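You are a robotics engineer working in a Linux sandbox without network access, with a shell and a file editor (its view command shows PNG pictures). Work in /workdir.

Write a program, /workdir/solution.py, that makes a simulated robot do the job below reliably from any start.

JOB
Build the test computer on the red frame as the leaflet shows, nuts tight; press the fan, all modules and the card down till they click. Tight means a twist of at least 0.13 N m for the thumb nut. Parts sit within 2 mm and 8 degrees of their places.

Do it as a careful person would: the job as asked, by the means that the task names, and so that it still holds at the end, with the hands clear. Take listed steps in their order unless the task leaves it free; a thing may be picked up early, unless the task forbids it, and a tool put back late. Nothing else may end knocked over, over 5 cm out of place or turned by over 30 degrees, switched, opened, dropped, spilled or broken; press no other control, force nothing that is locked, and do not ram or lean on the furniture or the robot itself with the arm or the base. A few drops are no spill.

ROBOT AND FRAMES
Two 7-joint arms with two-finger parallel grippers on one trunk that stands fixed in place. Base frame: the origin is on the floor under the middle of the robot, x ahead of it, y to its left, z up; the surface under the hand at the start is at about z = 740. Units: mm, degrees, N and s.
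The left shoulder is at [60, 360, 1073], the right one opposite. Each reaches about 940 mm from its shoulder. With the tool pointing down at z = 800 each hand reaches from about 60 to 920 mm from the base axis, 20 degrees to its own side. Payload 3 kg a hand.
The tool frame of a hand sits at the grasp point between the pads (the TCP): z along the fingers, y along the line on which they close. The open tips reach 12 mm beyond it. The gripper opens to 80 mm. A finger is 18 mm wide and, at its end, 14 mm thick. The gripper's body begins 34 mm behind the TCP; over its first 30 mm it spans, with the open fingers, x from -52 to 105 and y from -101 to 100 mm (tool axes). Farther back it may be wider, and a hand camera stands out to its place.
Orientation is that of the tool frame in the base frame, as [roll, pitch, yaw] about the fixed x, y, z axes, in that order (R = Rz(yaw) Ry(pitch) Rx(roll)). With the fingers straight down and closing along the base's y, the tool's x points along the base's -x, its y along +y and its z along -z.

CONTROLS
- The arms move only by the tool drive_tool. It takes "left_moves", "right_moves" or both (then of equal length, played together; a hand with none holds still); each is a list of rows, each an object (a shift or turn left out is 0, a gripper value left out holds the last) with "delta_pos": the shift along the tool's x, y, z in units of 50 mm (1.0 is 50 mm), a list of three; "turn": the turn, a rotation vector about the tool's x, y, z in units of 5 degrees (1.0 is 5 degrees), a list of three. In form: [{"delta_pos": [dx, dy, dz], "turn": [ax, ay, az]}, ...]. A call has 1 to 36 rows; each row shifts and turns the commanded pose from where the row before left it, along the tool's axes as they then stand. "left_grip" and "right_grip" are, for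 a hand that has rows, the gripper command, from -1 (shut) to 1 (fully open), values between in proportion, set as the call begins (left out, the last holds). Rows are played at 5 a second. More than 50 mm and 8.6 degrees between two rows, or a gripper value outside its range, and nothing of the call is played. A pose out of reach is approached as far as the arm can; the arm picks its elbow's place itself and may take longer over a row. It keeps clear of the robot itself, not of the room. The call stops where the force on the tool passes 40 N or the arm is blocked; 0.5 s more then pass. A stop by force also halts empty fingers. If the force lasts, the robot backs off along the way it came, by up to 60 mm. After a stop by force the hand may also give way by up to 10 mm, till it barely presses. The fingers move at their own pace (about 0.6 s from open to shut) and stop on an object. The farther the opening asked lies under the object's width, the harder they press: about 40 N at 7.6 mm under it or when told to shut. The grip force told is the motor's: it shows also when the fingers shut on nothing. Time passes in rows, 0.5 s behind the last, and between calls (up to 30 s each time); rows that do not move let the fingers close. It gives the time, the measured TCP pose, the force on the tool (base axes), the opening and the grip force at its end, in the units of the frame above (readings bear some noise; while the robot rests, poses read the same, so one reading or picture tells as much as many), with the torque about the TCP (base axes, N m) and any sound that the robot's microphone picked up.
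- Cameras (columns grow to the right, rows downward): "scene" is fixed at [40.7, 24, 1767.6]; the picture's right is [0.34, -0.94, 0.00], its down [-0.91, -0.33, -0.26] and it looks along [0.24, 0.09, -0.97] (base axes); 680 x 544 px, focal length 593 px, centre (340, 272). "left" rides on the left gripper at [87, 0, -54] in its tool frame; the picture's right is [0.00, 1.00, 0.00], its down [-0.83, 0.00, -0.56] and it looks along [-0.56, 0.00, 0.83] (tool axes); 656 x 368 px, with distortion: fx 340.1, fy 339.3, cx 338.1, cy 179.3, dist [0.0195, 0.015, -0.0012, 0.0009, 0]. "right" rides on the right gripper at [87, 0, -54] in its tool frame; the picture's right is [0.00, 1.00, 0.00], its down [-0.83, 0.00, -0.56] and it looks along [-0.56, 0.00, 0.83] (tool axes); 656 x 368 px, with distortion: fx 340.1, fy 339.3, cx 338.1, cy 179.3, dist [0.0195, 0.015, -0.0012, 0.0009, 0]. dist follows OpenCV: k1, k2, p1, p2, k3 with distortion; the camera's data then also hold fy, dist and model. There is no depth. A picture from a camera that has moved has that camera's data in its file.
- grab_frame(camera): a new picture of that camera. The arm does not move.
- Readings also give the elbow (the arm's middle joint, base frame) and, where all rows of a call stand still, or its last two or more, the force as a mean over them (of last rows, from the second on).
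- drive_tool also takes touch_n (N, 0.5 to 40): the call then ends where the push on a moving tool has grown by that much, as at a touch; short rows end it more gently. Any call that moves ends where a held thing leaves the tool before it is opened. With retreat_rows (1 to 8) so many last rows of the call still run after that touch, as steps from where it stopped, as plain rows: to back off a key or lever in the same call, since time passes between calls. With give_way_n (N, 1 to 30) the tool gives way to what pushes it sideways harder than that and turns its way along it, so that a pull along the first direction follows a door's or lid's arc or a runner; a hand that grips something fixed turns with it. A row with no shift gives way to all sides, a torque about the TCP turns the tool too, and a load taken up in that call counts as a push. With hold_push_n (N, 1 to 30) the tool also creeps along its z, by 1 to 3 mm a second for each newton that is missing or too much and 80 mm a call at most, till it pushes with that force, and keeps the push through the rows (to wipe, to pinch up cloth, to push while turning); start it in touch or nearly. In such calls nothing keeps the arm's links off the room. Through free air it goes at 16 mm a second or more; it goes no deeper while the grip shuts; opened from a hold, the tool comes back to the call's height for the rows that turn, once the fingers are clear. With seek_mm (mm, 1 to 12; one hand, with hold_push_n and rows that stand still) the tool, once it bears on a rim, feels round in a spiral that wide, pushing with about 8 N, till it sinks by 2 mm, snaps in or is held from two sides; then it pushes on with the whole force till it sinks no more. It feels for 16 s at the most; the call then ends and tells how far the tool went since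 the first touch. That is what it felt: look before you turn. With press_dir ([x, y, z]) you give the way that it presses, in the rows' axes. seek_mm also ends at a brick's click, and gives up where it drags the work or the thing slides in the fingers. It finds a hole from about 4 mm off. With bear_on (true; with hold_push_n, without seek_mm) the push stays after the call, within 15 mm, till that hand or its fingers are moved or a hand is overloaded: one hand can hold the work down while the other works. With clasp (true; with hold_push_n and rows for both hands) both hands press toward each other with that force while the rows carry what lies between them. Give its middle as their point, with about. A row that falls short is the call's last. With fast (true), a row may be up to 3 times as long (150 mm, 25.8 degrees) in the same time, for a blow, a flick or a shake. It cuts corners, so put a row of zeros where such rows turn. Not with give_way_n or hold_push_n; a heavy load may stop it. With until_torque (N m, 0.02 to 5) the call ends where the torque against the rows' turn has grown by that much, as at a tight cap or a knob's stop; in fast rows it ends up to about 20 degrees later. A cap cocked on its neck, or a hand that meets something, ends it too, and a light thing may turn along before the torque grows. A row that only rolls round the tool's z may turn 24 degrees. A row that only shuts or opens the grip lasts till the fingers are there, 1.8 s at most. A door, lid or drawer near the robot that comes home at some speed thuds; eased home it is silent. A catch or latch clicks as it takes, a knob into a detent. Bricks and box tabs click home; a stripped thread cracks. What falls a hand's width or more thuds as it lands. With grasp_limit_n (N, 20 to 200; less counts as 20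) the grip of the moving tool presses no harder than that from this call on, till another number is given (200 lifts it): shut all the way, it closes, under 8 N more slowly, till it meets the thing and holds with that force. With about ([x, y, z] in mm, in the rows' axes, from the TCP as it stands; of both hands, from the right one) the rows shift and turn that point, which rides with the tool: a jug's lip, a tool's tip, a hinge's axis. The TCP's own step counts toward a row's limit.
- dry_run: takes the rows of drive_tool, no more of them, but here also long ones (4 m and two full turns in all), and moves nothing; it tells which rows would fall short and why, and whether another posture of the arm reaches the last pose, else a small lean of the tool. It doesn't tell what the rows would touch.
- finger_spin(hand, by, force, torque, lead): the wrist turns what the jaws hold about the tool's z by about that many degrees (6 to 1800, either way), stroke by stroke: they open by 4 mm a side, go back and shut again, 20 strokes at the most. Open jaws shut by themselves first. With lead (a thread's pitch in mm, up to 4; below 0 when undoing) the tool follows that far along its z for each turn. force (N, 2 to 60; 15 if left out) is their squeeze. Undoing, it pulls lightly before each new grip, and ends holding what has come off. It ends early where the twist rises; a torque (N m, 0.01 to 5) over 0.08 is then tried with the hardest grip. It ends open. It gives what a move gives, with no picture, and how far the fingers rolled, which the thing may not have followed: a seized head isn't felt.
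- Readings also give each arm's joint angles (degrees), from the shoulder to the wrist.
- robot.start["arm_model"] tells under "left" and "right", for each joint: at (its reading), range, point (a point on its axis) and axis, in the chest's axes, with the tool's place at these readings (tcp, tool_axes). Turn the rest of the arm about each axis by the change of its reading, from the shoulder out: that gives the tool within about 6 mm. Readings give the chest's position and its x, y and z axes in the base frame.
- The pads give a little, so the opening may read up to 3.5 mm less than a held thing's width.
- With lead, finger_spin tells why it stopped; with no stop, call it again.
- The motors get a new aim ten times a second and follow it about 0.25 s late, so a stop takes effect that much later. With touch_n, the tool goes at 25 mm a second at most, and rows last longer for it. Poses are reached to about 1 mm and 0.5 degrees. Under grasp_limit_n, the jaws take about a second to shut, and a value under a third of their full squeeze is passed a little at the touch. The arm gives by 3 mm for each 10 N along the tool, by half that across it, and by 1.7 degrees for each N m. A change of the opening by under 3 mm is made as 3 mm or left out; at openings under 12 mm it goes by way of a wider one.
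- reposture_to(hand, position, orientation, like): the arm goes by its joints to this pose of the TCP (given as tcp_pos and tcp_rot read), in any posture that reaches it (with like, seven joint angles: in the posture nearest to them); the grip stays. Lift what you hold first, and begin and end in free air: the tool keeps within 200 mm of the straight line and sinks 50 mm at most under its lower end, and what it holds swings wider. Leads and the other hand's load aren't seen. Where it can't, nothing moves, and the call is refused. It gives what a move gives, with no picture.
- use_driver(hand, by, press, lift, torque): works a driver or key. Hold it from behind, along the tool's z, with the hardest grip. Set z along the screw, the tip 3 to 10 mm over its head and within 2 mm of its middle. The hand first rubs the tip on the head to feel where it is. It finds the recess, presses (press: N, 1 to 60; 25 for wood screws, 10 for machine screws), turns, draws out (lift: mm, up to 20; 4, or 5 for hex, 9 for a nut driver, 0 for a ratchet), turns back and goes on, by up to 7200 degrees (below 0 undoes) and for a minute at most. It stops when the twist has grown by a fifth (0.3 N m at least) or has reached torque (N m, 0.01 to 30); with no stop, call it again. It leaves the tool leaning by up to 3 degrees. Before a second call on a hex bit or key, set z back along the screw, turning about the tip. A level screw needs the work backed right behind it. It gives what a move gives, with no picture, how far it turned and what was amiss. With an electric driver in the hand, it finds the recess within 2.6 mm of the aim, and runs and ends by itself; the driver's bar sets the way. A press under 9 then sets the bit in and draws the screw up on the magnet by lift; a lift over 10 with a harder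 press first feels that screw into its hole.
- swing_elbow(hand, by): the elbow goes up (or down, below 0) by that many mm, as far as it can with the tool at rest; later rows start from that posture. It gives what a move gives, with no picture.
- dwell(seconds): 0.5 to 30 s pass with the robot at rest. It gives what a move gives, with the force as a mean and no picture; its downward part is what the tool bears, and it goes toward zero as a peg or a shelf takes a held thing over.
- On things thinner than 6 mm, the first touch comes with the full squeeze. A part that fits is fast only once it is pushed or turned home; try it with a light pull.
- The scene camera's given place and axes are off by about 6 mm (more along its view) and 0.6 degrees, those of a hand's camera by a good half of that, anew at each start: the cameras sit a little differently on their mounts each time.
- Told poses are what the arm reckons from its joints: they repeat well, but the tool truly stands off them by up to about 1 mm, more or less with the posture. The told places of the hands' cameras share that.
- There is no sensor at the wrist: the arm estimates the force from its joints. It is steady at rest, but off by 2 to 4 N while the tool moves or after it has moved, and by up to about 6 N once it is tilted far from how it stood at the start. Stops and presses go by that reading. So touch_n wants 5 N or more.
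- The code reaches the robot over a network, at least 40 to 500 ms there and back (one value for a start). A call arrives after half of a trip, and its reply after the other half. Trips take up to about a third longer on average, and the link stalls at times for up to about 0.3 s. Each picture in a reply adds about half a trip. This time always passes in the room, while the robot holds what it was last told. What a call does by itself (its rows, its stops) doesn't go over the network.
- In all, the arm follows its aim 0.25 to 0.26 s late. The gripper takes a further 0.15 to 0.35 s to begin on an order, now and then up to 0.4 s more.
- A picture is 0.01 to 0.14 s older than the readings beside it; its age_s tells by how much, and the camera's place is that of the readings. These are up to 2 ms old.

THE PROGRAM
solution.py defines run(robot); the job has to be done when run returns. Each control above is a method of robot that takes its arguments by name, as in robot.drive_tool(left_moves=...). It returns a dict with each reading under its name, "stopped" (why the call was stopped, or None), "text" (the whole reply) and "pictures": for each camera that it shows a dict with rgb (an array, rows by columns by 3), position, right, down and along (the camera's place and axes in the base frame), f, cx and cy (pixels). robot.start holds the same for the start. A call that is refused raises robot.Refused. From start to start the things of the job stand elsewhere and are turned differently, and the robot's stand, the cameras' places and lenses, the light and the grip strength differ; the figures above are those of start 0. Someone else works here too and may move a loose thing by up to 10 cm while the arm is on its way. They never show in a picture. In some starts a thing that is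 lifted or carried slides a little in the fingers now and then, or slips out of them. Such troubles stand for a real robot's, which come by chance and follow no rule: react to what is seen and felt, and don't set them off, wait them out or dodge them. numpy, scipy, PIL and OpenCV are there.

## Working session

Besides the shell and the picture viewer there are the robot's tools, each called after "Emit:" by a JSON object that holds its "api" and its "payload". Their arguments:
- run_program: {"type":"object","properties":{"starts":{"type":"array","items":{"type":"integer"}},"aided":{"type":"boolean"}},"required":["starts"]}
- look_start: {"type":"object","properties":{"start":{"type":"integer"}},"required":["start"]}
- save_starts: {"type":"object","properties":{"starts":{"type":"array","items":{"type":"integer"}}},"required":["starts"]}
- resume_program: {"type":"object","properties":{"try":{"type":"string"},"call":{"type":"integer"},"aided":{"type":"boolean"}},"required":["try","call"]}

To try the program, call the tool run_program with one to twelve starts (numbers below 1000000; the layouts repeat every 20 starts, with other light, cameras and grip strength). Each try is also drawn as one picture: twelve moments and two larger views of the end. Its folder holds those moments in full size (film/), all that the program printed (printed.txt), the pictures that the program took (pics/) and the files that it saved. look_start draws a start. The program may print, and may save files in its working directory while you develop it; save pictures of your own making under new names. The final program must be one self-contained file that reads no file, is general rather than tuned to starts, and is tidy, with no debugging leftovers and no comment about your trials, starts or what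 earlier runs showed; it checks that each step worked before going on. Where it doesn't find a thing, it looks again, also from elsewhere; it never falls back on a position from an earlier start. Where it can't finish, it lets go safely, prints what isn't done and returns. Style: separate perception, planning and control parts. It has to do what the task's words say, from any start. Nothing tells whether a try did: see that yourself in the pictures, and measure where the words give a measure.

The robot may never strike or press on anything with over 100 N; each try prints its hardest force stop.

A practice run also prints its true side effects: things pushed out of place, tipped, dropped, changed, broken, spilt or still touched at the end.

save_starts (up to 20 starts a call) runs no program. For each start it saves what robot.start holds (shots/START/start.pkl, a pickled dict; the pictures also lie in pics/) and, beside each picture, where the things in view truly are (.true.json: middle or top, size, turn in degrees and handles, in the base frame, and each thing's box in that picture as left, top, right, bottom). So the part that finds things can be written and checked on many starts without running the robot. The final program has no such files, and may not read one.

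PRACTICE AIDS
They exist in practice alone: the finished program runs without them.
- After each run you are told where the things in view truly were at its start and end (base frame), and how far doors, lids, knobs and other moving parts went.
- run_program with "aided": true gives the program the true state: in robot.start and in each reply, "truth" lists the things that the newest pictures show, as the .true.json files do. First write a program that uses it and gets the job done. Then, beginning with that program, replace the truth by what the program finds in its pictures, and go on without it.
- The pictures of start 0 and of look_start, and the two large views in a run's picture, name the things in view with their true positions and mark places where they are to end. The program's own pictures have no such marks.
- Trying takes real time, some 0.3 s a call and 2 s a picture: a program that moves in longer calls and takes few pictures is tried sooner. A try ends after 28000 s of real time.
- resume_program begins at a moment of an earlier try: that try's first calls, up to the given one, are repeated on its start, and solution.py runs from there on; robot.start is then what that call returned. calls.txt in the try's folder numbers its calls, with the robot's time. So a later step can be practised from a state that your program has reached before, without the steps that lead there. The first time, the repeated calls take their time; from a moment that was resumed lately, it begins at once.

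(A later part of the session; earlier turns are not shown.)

```bash
cd /workdir && cat src/50_kinematics.py src/55_planning.py src/56_grasping.py
```

```text
# ----------------------------------------------------------------------------
# Planning, first part: what the arms can reach
# ----------------------------------------------------------------------------

def spins(axis, angles):
    """Rotation matrices about one axis, for an array of angles in radians."""
    cross = np.cross(np.eye(3), axis)
    angles = np.asarray(angles, float)[..., None, None]
    return np.eye(3) + np.sin(angles) * cross + (1 - np.cos(angles)) * (cross @ cross)


def spun(matrices, vectors):
    return np.einsum("...ij,...j->...i", matrices, vectors)


def undone(matrices):
    return np.swapaxes(matrices, -1, -2)


def angle_about(axis, a, b):
    return np.arctan2(np.cross(a, b) @ axis, (a * b).sum(-1) - (a @ axis) * (b @ axis))


def two_spins(first, second, a, b, branch):
    """The angles about two axes that bring a to b, and whether there are any."""
    a, b = np.broadcast_arrays(a, b)
    dot, normal = first @ second, np.cross(first, second)
    p = (dot * (a @ second) - b @ first) / (dot * dot - 1)
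    q = (dot * (b @ first) - a @ second) / (dot * dot - 1)
    rest = ((a * a).sum(-1) - p * p - q * q - 2 * p * q * dot) / (normal @ normal)
    between = np.outer(p, first) + np.outer(q, second) + np.outer(branch * np.sqrt(np.maximum(rest, 0)), normal)
    return angle_about(first, between, b), angle_about(second, a, between), rest > 0


class Kinematics:
    """A seven-joint arm whose first three axes meet in the shoulder."""

    def __init__(self, model, chest):
        self.rest = np.array(model["at"], float)
        self.low, self.high = np.array(model["range"], float).T
        self.low[3] = max(self.low[3], 35)  # a nearly straight elbow is hard to bend again
        self.points, self.axes = apply(chest, model["point"]), unit(model["axis"]) @ chest[:3, :3].T
        self.tool = chest @ frame_from(*model["tool_axes"][1:], model["tcp"])
        self.shoulder = self.points[0]

    def joints(self, angles):
        """A point on each joint's axis, for rows of joint angles."""
        angles = np.radians(angles - self.rest)
        rotation, offset, points = np.eye(3), np.zeros(angles.shape[:-1] + (3,)), []
        for i in range(7):
            points.append(spun(rotation, self.points[i]) + offset)
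            rotation = rotation @ spins(self.axes[i], angles[..., i])
            offset = points[-1] - spun(rotation, self.points[i])
        return np.stack(points, -2)

    def tool_at(self, angles):
        tool = self.tool
        for point, axis, angle in list(zip(self.points, self.axes, angles - self.rest))[::-1]:
            tool = shift(*point) @ turn(axis, angle) @ shift(*-point) @ tool
        return tool

    def solutions(self, tool):
        """Rows of joint angles that give this tool pose, one for every few degrees of the last joint."""
        axes, shoulder, elbow, wrist = self.axes, self.shoulder, self.points[3], self.points[4]
        last = np.radians(np.arange(self.low[6], self.high[6], 2.0) - self.rest[6])
        motion = tool @ inverse(self.tool)
        hand = motion[:3, :3] @ spins(axes[6], -last)
        goal = apply(motion, self.points[6]) + spun(hand, wrist - self.points[6])
        fore, upper = (v - axes[3] * (axes[3] @ v) for v in (wrist - elbow, shoulder - elbow))
        span = ((goal - shoulder) ** 2).sum(1) - (axes[3] @ (wrist - shoulder)) ** 2
        cosine = (fore @ fore + upper @ upper - span) / (2 * np.linalg.norm(fore) * np.linalg.norm(upper))
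        near = np.abs(cosine) < 1
        last, hand, goal = last[near], hand[near], goal[near]
        bend = angle_about(axes[3], fore, upper) - np.arccos(cosine[near])
        a = spun(undone(hand), shoulder - goal)
        b = spun(spins(axes[3], -bend), shoulder - elbow) + elbow - wrist
        rows = []
        for wrist_branch in (1, -1):
            fifth, sixth, exists = two_spins(axes[4], axes[5], a, b, wrist_branch)
            arm = hand @ undone(spins(axes[3], bend) @ spins(axes[4], fifth) @ spins(axes[5], sixth))
            for shoulder_branch in (1, -1):
                first, second, _ = two_spins(axes[0], axes[1], axes[2], spun(arm, axes[2]), shoulder_branch)
                left_over = undone(spins(axes[0], first) @ spins(axes[1], second)) @ arm
                third = angle_about(axes[2], axes[1], spun(left_over, axes[1]))
                rows.append(np.c_[first, second, third, bend, fifth, sixth, last][exists])
        middle = (self.low + self.high) / 2
        return wrapped(np.degrees(np.concatenate(rows)) + self.rest - middle) + middle

    def posture(self, tool):
        """The best joint angles for a tool pose, elbow up, and their ease (below 0: out of reach)."""
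        angles = self.solutions(tool)
        margin = np.minimum(angles - self.low, self.high - angles).min(1)
        usable = (margin > 1) & (np.abs(angles[:, 4]) < 100) & (np.abs(angles[:, 2]) < 70)
        usable &= self.joints(angles)[:, 3, 2] > self.shoulder[2]
        if not usable.any():
            return None, -1.0
        ease = np.where(usable, np.minimum(margin, 10) + 0.1 * (70 - np.abs(angles[:, 2])), -1)
        return angles[ease.argmax()], float(ease.max())
# ----------------------------------------------------------------------------
# Planning, second part: room for the hand, and ways through the air
# ----------------------------------------------------------------------------

CARRYING_HEIGHT = FRAME_TOP + 110  # of the lowest point of the hand and its load
HOVER = 50.0


def room(points, obstacles, enough=16.0):
    """The least distance from the points to the obstacles, or enough if there is more."""
    middle = points.mean(0)
    reach = np.sqrt(((points - middle) ** 2).sum(1).max())
    for body in obstacles:
        low, high = body.shape.bounds + [[-enough], [enough]]
        inward = inverse(body.pose)
        if np.linalg.norm(np.clip(apply(inward, middle), low, high) - apply(inward, middle)) < reach:
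            local = apply(inward, points)
            for axis in (2, 1, 0):
                local = local[(local[:, axis] > low[axis]) & (local[:, axis] < high[axis])]
            if len(local):
                enough = min(enough, body.shape.distance(local).min())
    return enough


def hand_room(tool, gap, obstacles):
    """The room that a hand has, with twice as much asked for the palm as for the fingers."""
    return min(room(apply(tool, finger_cloud(round(gap))), obstacles), room(apply(tool, PALM_CLOUD), obstacles) / 2)


def hand_bodies(tool, gap):
    return [Body(PALM, tool), Body(fingers(round(gap)), tool)]


def lean_of(tool):
    return angle_between(tool[:3, 2], -UP)


class Navigator:
    """Knows where the arms can go."""

    def __init__(self, scene, arms):
        self.scene, self.arms, self.strains = scene, arms, {}

    def strain(self, arm, tool):
        """From 0 for an easy pose of the arm to infinity for one out of reach."""
        key = arm.side, np.round(tool, 2).tobytes()
        if key not in self.strains:
            ease = arm.kinematics.posture(tool)[1]
            far = max(np.linalg.norm((tool[:3, 3] - arm.kinematics.shoulder)[:2]) - 620, 0) / 120
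            self.strains[key] = np.inf if ease < 5 else max(16 - ease, 0) * 0.25 + far
        return self.strains[key]

    def viewpoint(self, arm, target, distance, pitch=34, yaw=0):
        """A tool pose from which the hand's camera looks at a target, as near to that pitch and yaw as can be."""
        changes = itertools.product(range(-40, 41, 10), range(-180, 180, 15))
        for lean, twist in sorted(changes, key=lambda change: 2 * abs(change[0]) + abs(change[1])):
            tool = turn("z", yaw + twist) @ turn("y", pitch + lean) @ DOWN
            camera = tool @ arm.mount
            tool = placed(tool, target - camera[:3, 2] * distance - camera[:3, 3])
            if self.strain(arm, tool) < 3 and room(self.load(arm, tool), self.scene.obstacles()) > 15:
                return tool
        return None

    @staticmethod
    def load(arm, tool):
        """Points of the hand and of what it holds."""
        clouds = [finger_cloud(round(arm.gap)), PALM_CLOUD] + ([arm.held.cloud] if arm.held else [])
        return apply(tool, np.concatenate(clouds))

    def free(self, arm, tools, least):
        obstacles = self.scene.obstacles()
        obstacles += [body for other in self.arms if other is not arm for body in hand_bodies(other.pose, other.gap)]
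        return all(room(self.load(arm, tool), obstacles) > least for tool in tools)

    def clear(self, arm, start, goal):
        """Whether the straight way between two poses is free."""
        return self.free(arm, poses_between(start, goal, int(np.linalg.norm(difference(goal, start)) / 20) + 1)[1:], 6)

    def straight(self, arm, goal):
        """Whether a pose is near enough to be gone to in a straight line."""
        angles = arm.kinematics.posture(goal)[0]
        return angles is not None and np.abs(angles - arm.angles).max() < 30 and self.clear(arm, arm.pose, goal)

    def perch(self, arm, tool):
        """A pose at the carrying height, from which the way down to this one is straight and free."""
        height = max(CARRYING_HEIGHT - self.load(arm, tool)[:, 2].min(), 0)
        outward = unit((tool[:3, 3] - arm.kinematics.shoulder) * (1, 1, 0))
        for out in (0, 25, -25, 50, -50, 80, -80):
            perch = shift(*out * outward + height * UP) @ tool
            if self.strain(arm, perch) < np.inf and (out == 0 or self.clear(arm, tool, perch)):
                return perch
        return raised(tool, height)

    def routes(self, arm, goal):
        """Lists of poses by which the arm's joints can swing it to a goal, the shortest first."""
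        shoulder = arm.kinematics.shoulder
        stations = [shift(*shoulder) @ turn("z", bearing(point - shoulder)) @ shift(430, 0, -50) @ DOWN
                    for point in (goal[:3, 3], arm.pose[:3, 3])]
        for route in ([goal], [stations[0], goal], [stations[1], goal], [*stations[::-1], goal]):
            angles = [arm.angles] + [arm.kinematics.posture(tool)[0] for tool in route]
            if all(entry is not None for entry in angles) and self.free(arm, [
                    arm.kinematics.tool_at(between) for first, second in zip(angles, angles[1:])
                    for between in np.linspace(first, second, 16)[1:-1]], 15):
                yield route
# ----------------------------------------------------------------------------
# Planning, third part: how a part gets from where it lies to its seat
# ----------------------------------------------------------------------------

class Grip:
    """A pinch with the tool's pose in the part's axes."""

    def __init__(self, pinch, pose, cost):
        self.pinch, self.pose, self.cost = pinch, pose, cost
        self.openings = [min(max(pinch.width + spare, 13), WIDEST) for spare in (13, 6)]
        self.release = min(max(pinch.width + 2.5, 12.5), WIDEST)


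def grips(part):
    """The grips from above on a part as it lies, the best first."""
    found, twists = [], [turn("y", tilt) @ turn("z", flip) for tilt in np.arange(-180, 180, 7.5) for flip in (0, 180)]
    for pinch, twist in itertools.product(part.kind.pinches, twists):
        tool = backed(part.pose @ pinch.pose @ twist, pinch.depth)
        if tool[2, 2] < -0.67 and abs(tool[2, 1]) < 0.45:
            lean, upward = lean_of(tool), unit(UP - tool[:3, 1] * tool[2, 1])
            leeway = np.linalg.norm(part.pose[2, :3] * pinch.leeway)
            for lift in np.arange(0, 1.6 + max(lean / 9, leeway), 1.5):
                pose = inverse(part.pose) @ shift(*lift * upward) @ tool
                found.append(Grip(pinch, pose, pinch.cost + 0.4 * lift + (lean / 25) ** 2 + 4 * tool[2, 1] ** 2))
    return sorted(found, key=lambda grip: grip.cost)


def righting(kind, grip):
    """The cost and the tool's pitch for setting a part down as upright as can be, or else on its side.

    A round part may be let go while it still leans, as it then tips upright by itself.
    """
    best, hand = (np.inf, None), np.r_[finger_cloud(round(grip.openings[1])), PALM_CLOUD + (0, 0, 3)]
    for pitch in np.arange(-45, 48, 3.75):
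        tool = turn("y", pitch) @ DOWN
        part = Part(kind, tool @ inverse(grip.pose))
        tilt = part.tilt
        cost = min((tilt / 8) ** 2, ON_ITS_SIDE + ((tilt - 90) / 8) ** 2 if kind.round else np.inf)
        if cost < best[0] and min(tilt, abs(tilt - 90)) < (21 if kind.round else 8):
            if apply(tool, hand)[:, 2].min() > part.cloud[:, 2].min() + 0.5:
                best = cost, pitch
    return best


def ways_down(part):
    """The grips with which a part can be set down, each with the cost and the tool's pitch for that."""
    options = [(*righting(part.kind, grip), grip) for grip in grips(part)
               if abs((part.pose @ grip.pose)[2, 1]) < 0.15 or 20 > part.tilt or part.tilt > 160]
    return sorted((option for option in options if option[0] < np.inf), key=lambda option: option[0] + option[2].cost)


ON_ITS_SIDE = 12  # the cost of leaving a part so that it still has to be righted


class Plan:
    """Who takes a part with which grip and opening, and where it is to go.

    It goes to its seat, or else to a pose on the mat (rest), or else to a pose in the air (meeting), where the
    other hand goes on by a second plan.
    """

    def __init__(self, cost, arm=None, grip=None, opening=None, rest=None, meeting=None, second=None):
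        self.cost, self.arm, self.grip, self.opening = cost, arm, grip, opening
        self.rest, self.meeting, self.second = rest, meeting, second


class Planner:
    def __init__(self, navigator):
        self.scene, self.arms, self.strain = navigator.scene, navigator.arms, navigator.strain
        self.failed = []  # tool poses from which a part could not be taken

    @staticmethod
    def crowding(tool, gap, obstacles, least=0.3):
        """From 0 for a hand with room to infinity for one that would touch something."""
        free = hand_room(tool, gap, obstacles)
        return np.inf if free < least else 0.8 * max(2 - free, 0) + 0.1 * max(6 - free, 0)

    def taking(self, arm, part, grip, obstacles=None):
        """The cost of taking a part, and the opening to come with."""
        tool, obstacles = part.pose @ grip.pose, obstacles or self.scene.obstacles(part)
        cost = grip.cost + self.strain(arm, tool) + 0.7 * arm.parked
        cost += 3 * sum(np.linalg.norm(difference(tool, other)) < 20 for other in self.failed)
        if cost < np.inf:
            cost += 0.5 * self.strain(arm, backed(tool, HOVER))
        if cost < np.inf and hand_room(tool, grip.openings[1], [part]) > 0.3:
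            crowding, opening = min((self.crowding(tool, opening, obstacles) + extra, opening)
                                    for opening, extra in zip(grip.openings, (0, 0.8)))
            if crowding < np.inf and all(hand_room(backed(tool, back), opening, obstacles) > 1 for back in (25, HOVER)):
                return cost + crowding, opening
        return np.inf, None

    def seating(self, arm, grip, step, start=None, part=None):
        """The cost of putting a part in its seat, and the turn in which it goes there."""
        seat, options = self.scene.seat(step), []
        for alike in step.kind.alike:
            tool = seat @ alike @ grip.pose
            lean = angle_between(tool[:3, 2], -seat[:3, 2])
            if lean <= grip.pinch.lean:
                twist = 0 if start is None else np.linalg.norm(difference(tool, start)[3:]) / 200
                options.append(((lean / 12) ** 2 + twist, alike, tool))
        best = np.inf, None
        for cost, alike, tool in sorted(options, key=lambda option: option[0]):
            if cost < best[0]:
                cost += self.strain(arm, tool)
            if cost < best[0] - 0.2:
                cost += self.crowding(tool, grip.pinch.width - 1, self.scene.obstacles(part), -0.5)
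            if cost < best[0] - 0.2 and self.strain(arm, raised(tool, HOVER)) < np.inf:
                best = cost, alike
        turning = self.strain(arm, seat @ shift(z=15) @ turn("z", 90) @ DOWN) if step.fastening == "screw" else 0
        return best[0] + turning, best[1]

    def plan(self, part, step):
        """The best way to get a part into its seat, or a step nearer to it."""
        best = self.direct(part, step)
        if best.cost > 12:
            other = self.hand_over(part, step) if part.kind.thin else self.set_down(part, step)
            best = min(best, other, key=lambda plan: plan.cost)
        return best

    def direct(self, part, step):
        best = Plan(np.inf)
        usable = [grip for grip in grips(part)
                  if min(lean_of(alike @ grip.pose) for alike in part.kind.alike) <= grip.pinch.lean]
        for tried, grip in enumerate(usable):
            if grip.cost + 0.02 * tried >= best.cost - 0.3:
                break
            for arm in self.arms:
                cost, opening = self.taking(arm, part, grip)
                if cost < best.cost - 0.2:
                    cost += self.seating(arm, grip, step, part.pose @ grip.pose, part)[0]
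                    best = min(best, Plan(cost, arm, grip, opening), key=lambda plan: plan.cost)
        return best

    def free_places(self, part):
        """Places on the mat with room for a part, the best first."""
        points = apply(self.scene.mat.pose, [(x, y, -10) for x in range(-300, 361, 15) for y in range(-170, 101, 15)])
        obstacles = self.scene.obstacles(part, self.scene.mat)
        free = np.min([body.distance(points + (0, 0, z)) for body in obstacles for z in (8, 30)], 0) - part.shape.radius
        edge = np.min([points[:, :2] - points[:, :2].min(0), points[:, :2].max(0) - points[:, :2]], (0, 2))
        reach = np.array([np.linalg.norm((points - arm.kinematics.shoulder)[:, :2], axis=1) for arm in self.arms])
        usable = (free > 14) & (edge + 8 > part.shape.radius) & ((reach > 340) & (reach < 680)).any(0)
        order = np.argsort(np.linalg.norm(points - part.middle, axis=1) / 15 - np.minimum(free, 50))
        places = []
        for point in points[order][usable[order]]:
            if len(places) < 8 and all(np.linalg.norm(point - other) > 50 for other in places):
                places.append(point)
        return places

    def resting(self, arm, part, grip, pitch, places, sequel=lambda rest: 0):
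        """The cost of setting a part down, with that of what is to follow, and its pose as it is let go."""
        best, obstacles = (np.inf, None), self.scene.obstacles(part)
        for rank, point in enumerate(places):
            for yaw in yaws(30):
                rest = Part(part.kind, yaw @ turn("y", pitch) @ DOWN @ inverse(grip.pose))
                rest.pose = shift(*point - (*rest.middle[:2], rest.cloud[:, 2].min())) @ rest.pose
                tool = rest.pose @ grip.pose
                cost = 0.3 * rank + self.strain(arm, tool)
                if cost < best[0] - 0.3:
                    cost += self.crowding(tool, grip.openings[1], obstacles) + self.strain(arm, raised(tool, HOVER))
                if cost < best[0] - 0.3:
                    best = min(best, (cost + sequel(rest), rest.pose), key=lambda entry: entry[0])
            if best[0] < 0.3 * rank + 3:
                break
        return best

    def sequel(self, part, step):
        """A function that tells how hard it is to go on with a part once it has been set down in some pose."""
        upright, lying = Part(part.kind, np.eye(4)), Part(part.kind, turn("y", 90))
        tops = grips(upright)[:12]
        seatings = {arm: min(self.seating(arm, grip, step, part=part)[0] for grip in tops[:2]) for arm in self.arms}
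        lifts = [grip for cost, _, grip in ways_down(lying) if cost < ON_ITS_SIDE] if part.kind.round else []

        def cost_after(rest):
            later = Part(part.kind, rest.pose)
            later.pose = settled(later, self.scene)
            for grip, arm in itertools.product(tops if later.tilt < 45 else lifts, self.arms):
                cost = self.taking(arm, later, grip, self.scene.obstacles(part))[0] - grip.cost
                cost += seatings[arm] if later.tilt < 45 else 0
                if cost < 8:
                    return cost / 2
            return np.inf

        return cost_after

    def set_down(self, part, step):
        """A way to put a part on the mat, where it is more upright or easier to reach."""
        best, places, sequel = Plan(np.inf), self.free_places(part), self.sequel(part, step)
        for cost, pitch, grip in ways_down(part):
            if 6 + cost + grip.cost >= best.cost - 4:
                break
            for arm in self.arms:
                taking, opening = self.taking(arm, part, grip)
                if 6 + cost + taking < best.cost - 2:
                    more, rest = self.resting(arm, part, grip, pitch, places, sequel)
                    best = min(best, Plan(6 + cost + taking + more, arm, grip, opening, rest), key=lambda plan: plan.cost)
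        return best

    def hand_over(self, part, step):
        """A way for one hand to lift a thin part and for the other to take it by its top."""
        best, seated = Plan(np.inf), Part(part.kind, self.scene.seat(step))
        lasts = [grip for grip in grips(seated) if lean_of(grip.pose) <= grip.pinch.lean and grip.cost < grip.pinch.cost + 0.4]
        for giver, taker in itertools.permutations(self.arms):
            seconds = [Plan(last.cost + cost, taker, last, last.openings[0])
                       for last in lasts for cost in self.seating(taker, last, step, part=part)[:1] if cost < np.inf]
            for grip in grips(part):
                if 8 + grip.cost >= best.cost - 1:
                    break
                cost, opening = self.taking(giver, part, grip)
                for second in sorted(seconds, key=lambda plan: plan.cost):
                    if 8 + cost + second.cost < best.cost - 0.5 and self.apart(grip, second.grip):
                        more, meeting = self.meeting(giver, grip, taker, second.grip)
                        if 8 + cost + second.cost + more < best.cost:
                            best = Plan(8 + cost + second.cost + more, giver, grip, opening, meeting=meeting, second=second)
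        return best

    @staticmethod
    def apart(first, second):
        """Whether two hands on one part keep clear of each other, also as the second comes and the first goes."""
        return all(hand_room(backed(second.pose, coming), second.openings[0],
                             hand_bodies(backed(first.pose, going), first.openings[1])) > 4
                   for coming, going in ((0, 0), (20, 0), (HOVER, 0), (0, 20), (0, HOVER)))

    def meeting(self, giver, first, taker, second):
        """The cost of the best pose in the air for a part that both hands hold, each leaning in from its own side."""
        a, b = first.pose[:3, 2], second.pose[:3, 2]
        across = unit(taker.kinematics.shoulder - giver.kinematics.shoulder)
        middle = (giver.kinematics.shoulder + taker.kinematics.shoulder) / 2
        upright = frame_from(across, -UP, (0, 0, 0)) @ inverse(frame_from(a - b, a + b, first.pose[:3, 3]))
        best = np.inf, None
        for ahead, yaw, roll, pitch in itertools.product((400, 330), (0, -25, 25), (0, -18, 18), (0, -25, 25)):
            pose = shift(middle[0] + ahead, middle[1], CARRYING_HEIGHT + 50) @ turn([roll, pitch, yaw]) @ upright
            cost = (abs(yaw) + abs(roll) + abs(pitch)) / 60
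            for (arm, grip), back in itertools.product(((giver, first), (taker, second)), (0, 2 * HOVER)):
                if cost < best[0]:
                    cost += 0.5 * self.strain(arm, backed(pose @ grip.pose, back))
            if cost < best[0] and min(hand_room(pose @ grip.pose, 20, self.scene.obstacles()) for grip in (first, second)) > 7:
                best = cost, pose
        return best
```

```bash
cd /workdir && cat src/60_arm.py src/65_survey.py src/70_handling.py
```

```text
# ----------------------------------------------------------------------------
# Control, first part: one arm with its gripper and camera, and its travels
# ----------------------------------------------------------------------------

PARKING = {"left": placed(DOWN, (330, 620, 1030)), "right": placed(DOWN, (330, -620, 1030))}


class Trouble(Exception):
    """Something did not go as planned."""


class Arm:
    def __init__(self, robot, side, readings):
        self.robot, self.side, self.readings = robot, side, readings
        chest = frame_from(*readings["chest axes"][1:], readings["chest position"])
        self.kinematics = Kinematics(readings["arm_model"][side], chest)
        self.lens = Lens()
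        self.mount = inverse(self.pose) @ Shot(readings["pictures"][side], self.lens).told
        self.held = self.pinch = None  # the part in the fingers, posed in the tool's axes, and how it is held
        self.taken_at = None
        self.parked = self.clicked = False

    def reading(self, name):
        return np.array(self.readings[f"{self.side}_{name}"], float)

    @property
    def pose(self):
        pose = shift(*self.reading("tcp_pos"))
        pose[:3, :3] = Rotation.from_euler("xyz", self.reading("tcp_rot"), degrees=True).as_matrix()
        return pose

    @property
    def angles(self):
        return self.reading("joint angles")

    @property
    def gap(self):
        return float(self.reading("finger_gap"))

    @property
    def grip(self):
        return Grip(self.pinch, inverse(self.held.pose), 0)

    def call(self, control, **arguments):
        try:
            reply = getattr(self.robot, control)(**arguments)
        except self.robot.Refused as refusal:
            raise Trouble(f"{control} was refused: {refusal}") from refusal
        self.readings.update(reply)
        self.clicked |= any(line.startswith("heard") and ("snap" in line or "click" in line)
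                            for line in reply["text"].splitlines())
        return reply

    def drive(self, rows, gap=None, **options):
        """Plays rows, and tells whether nothing stopped them."""
        if gap is not None:
            options[f"{self.side}_grip"] = float(np.clip(gap / 40 - 1, -1, 1))
        return not any(self.call("drive_tool", **{f"{self.side}_moves": rows[i:i + 36]}, **options)["stopped"]
                       for i in range(0, len(rows), 36))

    def rows_to(self, goal, stride=40.0):
        """Rows along a straight line from where the tool stands."""
        step = difference(goal, self.pose)
        count = int(max(np.linalg.norm(step[:3]) / stride, np.linalg.norm(step[3:]) / 7)) + 1
        poses = poses_between(self.pose, goal, count)
        moves = [inverse(a) @ b for a, b in zip(poses, poses[1:])]
        return [{"delta_pos": (move[:3, 3] / 50).tolist(), "turn": (rotation_vector(move) / 5).tolist()}
                for move in moves]

    def glide(self, goal, stride=40.0, **options):
        """Goes straight toward a pose, and tells whether nothing stopped the tool."""
        return self.drive(self.rows_to(goal, stride) + [{}], **options)

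    def move(self, goal, stride=40.0, **options):
        """Goes straight to a pose through what should be free air."""
        if np.linalg.norm(difference(goal, self.pose)) > 2 or options.get("gap") is not None:
            if not self.glide(goal, stride, **options) or np.linalg.norm(difference(goal, self.pose)) > 8:
                raise Trouble(f"the {self.side} hand was stopped on its way")

    def settle(self, goal, within=0.35):
        """Corrects the pose in small steps, as the joints stick a little."""
        for _ in range(6):
            error = difference(goal, self.pose)
            across = np.linalg.norm((error[:3] @ goal[:3, :3])[:2])
            if across < within and np.linalg.norm(error[:3]) < 1.0 and np.linalg.norm(error[3:]) < 0.6:
                return
            large = np.linalg.norm(error[:3]) > 1.5 or np.linalg.norm(error[3:]) > 1.0
            self.glide(nudged(self.pose, error * (1.0 if large else 0.6)))
            within += 0.04

    def swing(self, goal):
        """Goes by the joints to a pose in free air, ending in its best posture; tells whether there was a way."""
        try:
            reply = self.call("reposture_to", hand=self.side, position=goal[:3, 3].tolist(),
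                              orientation=Rotation.from_matrix(goal[:3, :3]).as_euler("xyz", degrees=True).tolist(),
                              like=self.kinematics.posture(goal)[0].tolist())
        except Trouble:
            return False
        if reply["stopped"]:
            raise Trouble(f"the {self.side} arm was stopped in its swing")
        return True

    def set_gap(self, gap):
        self.drive([{}], gap=gap)

    def let_go(self, gap):
        self.set_gap(gap)
        self.held = self.pinch = None

    def look(self):
        picture = self.call("grab_frame", camera=self.side)["pictures"][self.side]
        shot = Shot(picture, self.lens)
        shot.tool = shot.told @ inverse(self.mount)
        shot.riders = [Body(fingers(round(self.gap)), shot.tool)]
        return shot


class Pilot:
    """Takes one hand at a time from place to place, with the other out of its way."""

    def __init__(self, navigator):
        self.navigator = navigator

    def go(self, arm, goal, gap=None):
        for other in self.navigator.arms:
            if other is not arm:
                self.park(other)
        self.travel(arm, goal, gap)

    def park(self, arm):
        if not arm.parked:
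            self.travel(arm, PARKING[arm.side])
            arm.parked = True

    def travel(self, arm, goal, gap=None):
        arm.parked = False
        if not self.navigator.straight(arm, goal):
            arm.move(self.navigator.perch(arm, arm.pose))
            perch = self.navigator.perch(arm, goal)
            for route in self.navigator.routes(arm, perch):
                if all(arm.swing(station) for station in route):
                    break
            else:
                raise Trouble(f"the {arm.side} arm found no way")
        arm.move(goal, gap=gap)
# ----------------------------------------------------------------------------
# Control, second part: looking round
# ----------------------------------------------------------------------------

class Surveyor:
    def __init__(self, pilot):
        self.pilot, self.navigator = pilot, pilot.navigator
        self.scene, self.arms = self.navigator.scene, self.navigator.arms

    def views(self, arm, *views):
        """Shots of targets, each given with a distance and perhaps a pitch and a yaw, as far as the arm can take them."""
        shots = []
        for view in views:
            tool = self.navigator.viewpoint(arm, *view)
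            if tool is not None:
                self.pilot.go(arm, tool, None if arm.held or arm.gap > WIDEST - 1 else WIDEST)
                shots.append(arm.look())
                if arm.held:
                    shots[-1].riders.append(Body(arm.held.shape, shots[-1].tool @ arm.held.pose))
        return shots

    def nearest_arm(self, point):
        return min(self.arms, key=lambda arm: np.linalg.norm(point - arm.kinematics.shoulder)
                   + 120 * arm.parked + 200 * bool(arm.held))

    def seek_frame(self, targets):
        """The frame and a shot of it from high up."""
        for target in targets:
            for shot in self.views(self.nearest_arm(target), (target, 460)):
                frame = find_frame(shot)
                if frame is not None:
                    return frame, shot
        raise Trouble("the red frame was not found")

    def mat_views(self, side, yaw=0):
        """Views that cover the left (-1) or the right (1) half of the mat and the table round it."""
        return [(apply(self.scene.mat.pose, (28 + side * x, y, -10)), 330, 34, yaw)
                for x, y in ((0, -30 - 80 * side), (270, -115), (270, 45))]

    def survey(self):
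        """Finds the frame, calibrates both hand cameras on it, and finds the parts."""
        frame, high = self.seek_frame(np.array([(x, y, 740.0) for x in (520, 400, 640) for y in (30, -150, 250)]))
        self.scene.lay_out(frame)
        shots = []
        for arm in sorted(self.arms, key=lambda arm: arm.parked):
            side = 1 if arm.side == "right" else -1
            own = [high] if high.lens is arm.lens else []
            own += self.views(arm, (apply(frame.pose, (28, 0, 0)), 240, 10, 80 * side), *self.mat_views(side))
            balance_colours(arm.lens, own, self.scene.mat)
            if min(calibrate(arm.lens, own, frame)) < SEEN:
                raise Trouble(f"the {arm.side} camera could not be calibrated")
            shots += own
        self.scene.lay_out(frame)
        self.take_stock(shots)

    def take_stock(self, shots):
        if shots:
            take_stock(shots, self.scene, [arm.held for arm in self.arms if arm.held])

    def look_round(self, point):
        """Takes stock of what lies round a point, as seen from two sides."""
        point = np.r_[point[:2], FRAME_TOP]
        arm = self.nearest_arm(point)
        self.take_stock(self.views(arm, (point, 280), (point, 260, 20, 80 if arm.side == "right" else -80)))

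    def search(self, kind, yaw):
        """Looks over the whole table till a part of this kind is found."""
        for arm in sorted(self.arms, key=lambda arm: arm.parked):
            side = 1 if arm.side == "right" else -1
            self.take_stock(self.views(arm, *self.mat_views(side, side * yaw)))
            if any(part.kind is kind for part in self.scene.loose):
                return

    def find_computer(self):
        """Finds the frame again when it is not where it was."""
        before = self.scene.frame.pose
        frame, _ = self.seek_frame([apply(before, (28 + x, 0, 0)) for x in (0, -80, 80)])
        self.scene.move_computer(frame.pose @ inverse(before), None)
# ----------------------------------------------------------------------------
# Control, third part: taking a part, setting it down and handing it over
# ----------------------------------------------------------------------------

class Lost(Trouble):
    """A part is not where it was thought to be; it should be sought round these points."""

    def __init__(self, message, *points):
        super().__init__(message)
        self.points = points


class Handler:
    def __init__(self, pilot, planner):
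        self.pilot, self.planner, self.scene = pilot, planner, planner.scene

    def take(self, part, plan):
        """Picks a part up, unless a near look shows that the plan no longer suits it; tells whether it did."""
        arm, grip, expected = plan.arm, plan.grip, part.pose
        cost = self.planner.taking(arm, part, grip)[0]
        try:
            self.pilot.go(arm, backed(part.pose @ grip.pose, HOVER), plan.opening)
            self.confirm(part, arm.look(), True)
            if (np.linalg.norm(difference(part.pose, expected)) > 10
                    or self.planner.taking(arm, part, grip)[0] > cost + 2):
                return False
            arm.move(backed(part.pose @ grip.pose, 14), touch_n=10)
            self.confirm(part, arm.look(), False)
            self.close_on(arm, part, grip)
        except Trouble:
            self.planner.failed.append(expected @ grip.pose)
            raise
        self.scene.loose.remove(part)
        arm.move(raised(arm.pose, 22), stride=5, touch_n=25)
        return True

    def confirm(self, part, shot, anew):
        before = Part(part.kind, part.pose)
        if not relocate(part, shot, self.scene, anew):
            self.scene.loose.remove(part)
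            self.scene.missed.append(before)
            raise Lost(f"the {part.kind.name} is not where it was seen", before.middle)

    @staticmethod
    def close_on(arm, part, grip):
        """Comes the last bit, feeling for anything in the way, and shuts the fingers on a part."""
        goal, opening = part.pose @ grip.pose, arm.gap
        if np.linalg.norm(difference(backed(goal, 14), arm.pose)) > 1.5:
            arm.move(backed(goal, 12), touch_n=10)
        if arm.glide(goal, stride=5, touch_n=8):
            arm.settle(goal, 0.5)
        elif np.linalg.norm(difference(goal, arm.pose)[:3]) < 2.5:
            arm.glide(backed(arm.pose, 0.7))
        else:
            arm.move(backed(arm.pose, 25))
            raise Lost(f"something is in the way to the {part.kind.name}", part.middle)
        part.shots = []
        arm.set_gap(0)
        if not -3.6 < arm.gap - grip.pinch.width < 1.5:
            arm.set_gap(opening)
            arm.move(backed(arm.pose, 25))
            raise Lost(f"the fingers missed the {part.kind.name}", part.middle)
        arm.held, arm.pinch = Part(part.kind, pinched(inverse(arm.pose) @ part.pose, grip.pinch)), grip.pinch
        arm.taken_at = part.middle

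    @staticmethod
    def watch(arm):
        """A shot that shows the held part, whose pose in the hand is corrected by it."""
        shot, kind = arm.look(), arm.held.kind
        felt = -3.6 < arm.gap - arm.pinch.width < 1.5
        if not (refit_held(arm.held, shot) or arm.gap > 2) or not felt and arm.gap < 1:
            arm.held = arm.pinch = None
            raise Lost(f"the {kind.name} is no longer in the hand", arm.pose[:3, 3], arm.taken_at)
        shot.riders.append(Body(kind.shape, shot.tool @ arm.held.pose))
        return shot

    def set_down(self, arm, rest):
        """Lets the held part go where it touches the mat in this pose."""
        self.pilot.go(arm, raised(rest @ arm.grip.pose, 25))
        self.watch(arm)
        arm.glide(raised(rest @ arm.grip.pose, -2), stride=4, touch_n=6)
        part = Part(arm.held.kind, arm.pose @ arm.held.pose)
        arm.let_go(arm.grip.openings[1])
        part.pose = settled(part, self.scene)
        self.scene.loose.append(part)
        arm.move(raised(arm.pose, 25), stride=10)

    def hand_over(self, giver, meeting, second):
        """The other hand takes the held part in the air."""
        taker, grip = second.arm, second.grip
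        self.pilot.go(giver, meeting @ giver.grip.pose)
        self.watch(giver)
        part, shots = Part(giver.held.kind, giver.pose @ giver.held.pose), []
        self.pilot.travel(taker, backed(part.pose @ grip.pose, 2 * HOVER), second.opening)
        for back, leeway in ((HOVER, 4), (14, 1.5)):
            taker.move(backed(part.pose @ grip.pose, back), touch_n=12)
            shots.append(taker.look())
            if fit(part, shots, np.full(6, leeway), hand_bodies(giver.pose, giver.gap), (12, 5, 3, 2)) < SEEN - 0.1:
                taker.move(backed(taker.pose, 2 * HOVER - back))
                raise Trouble(f"the {part.kind.name} is not seen in the other hand")
        self.close_on(taker, part, grip)
        giver.let_go(giver.grip.openings[1])
        giver.move(backed(giver.pose, 20), stride=8)
        giver.move(backed(giver.pose, 2 * HOVER - 20))
        self.pilot.park(giver)
```

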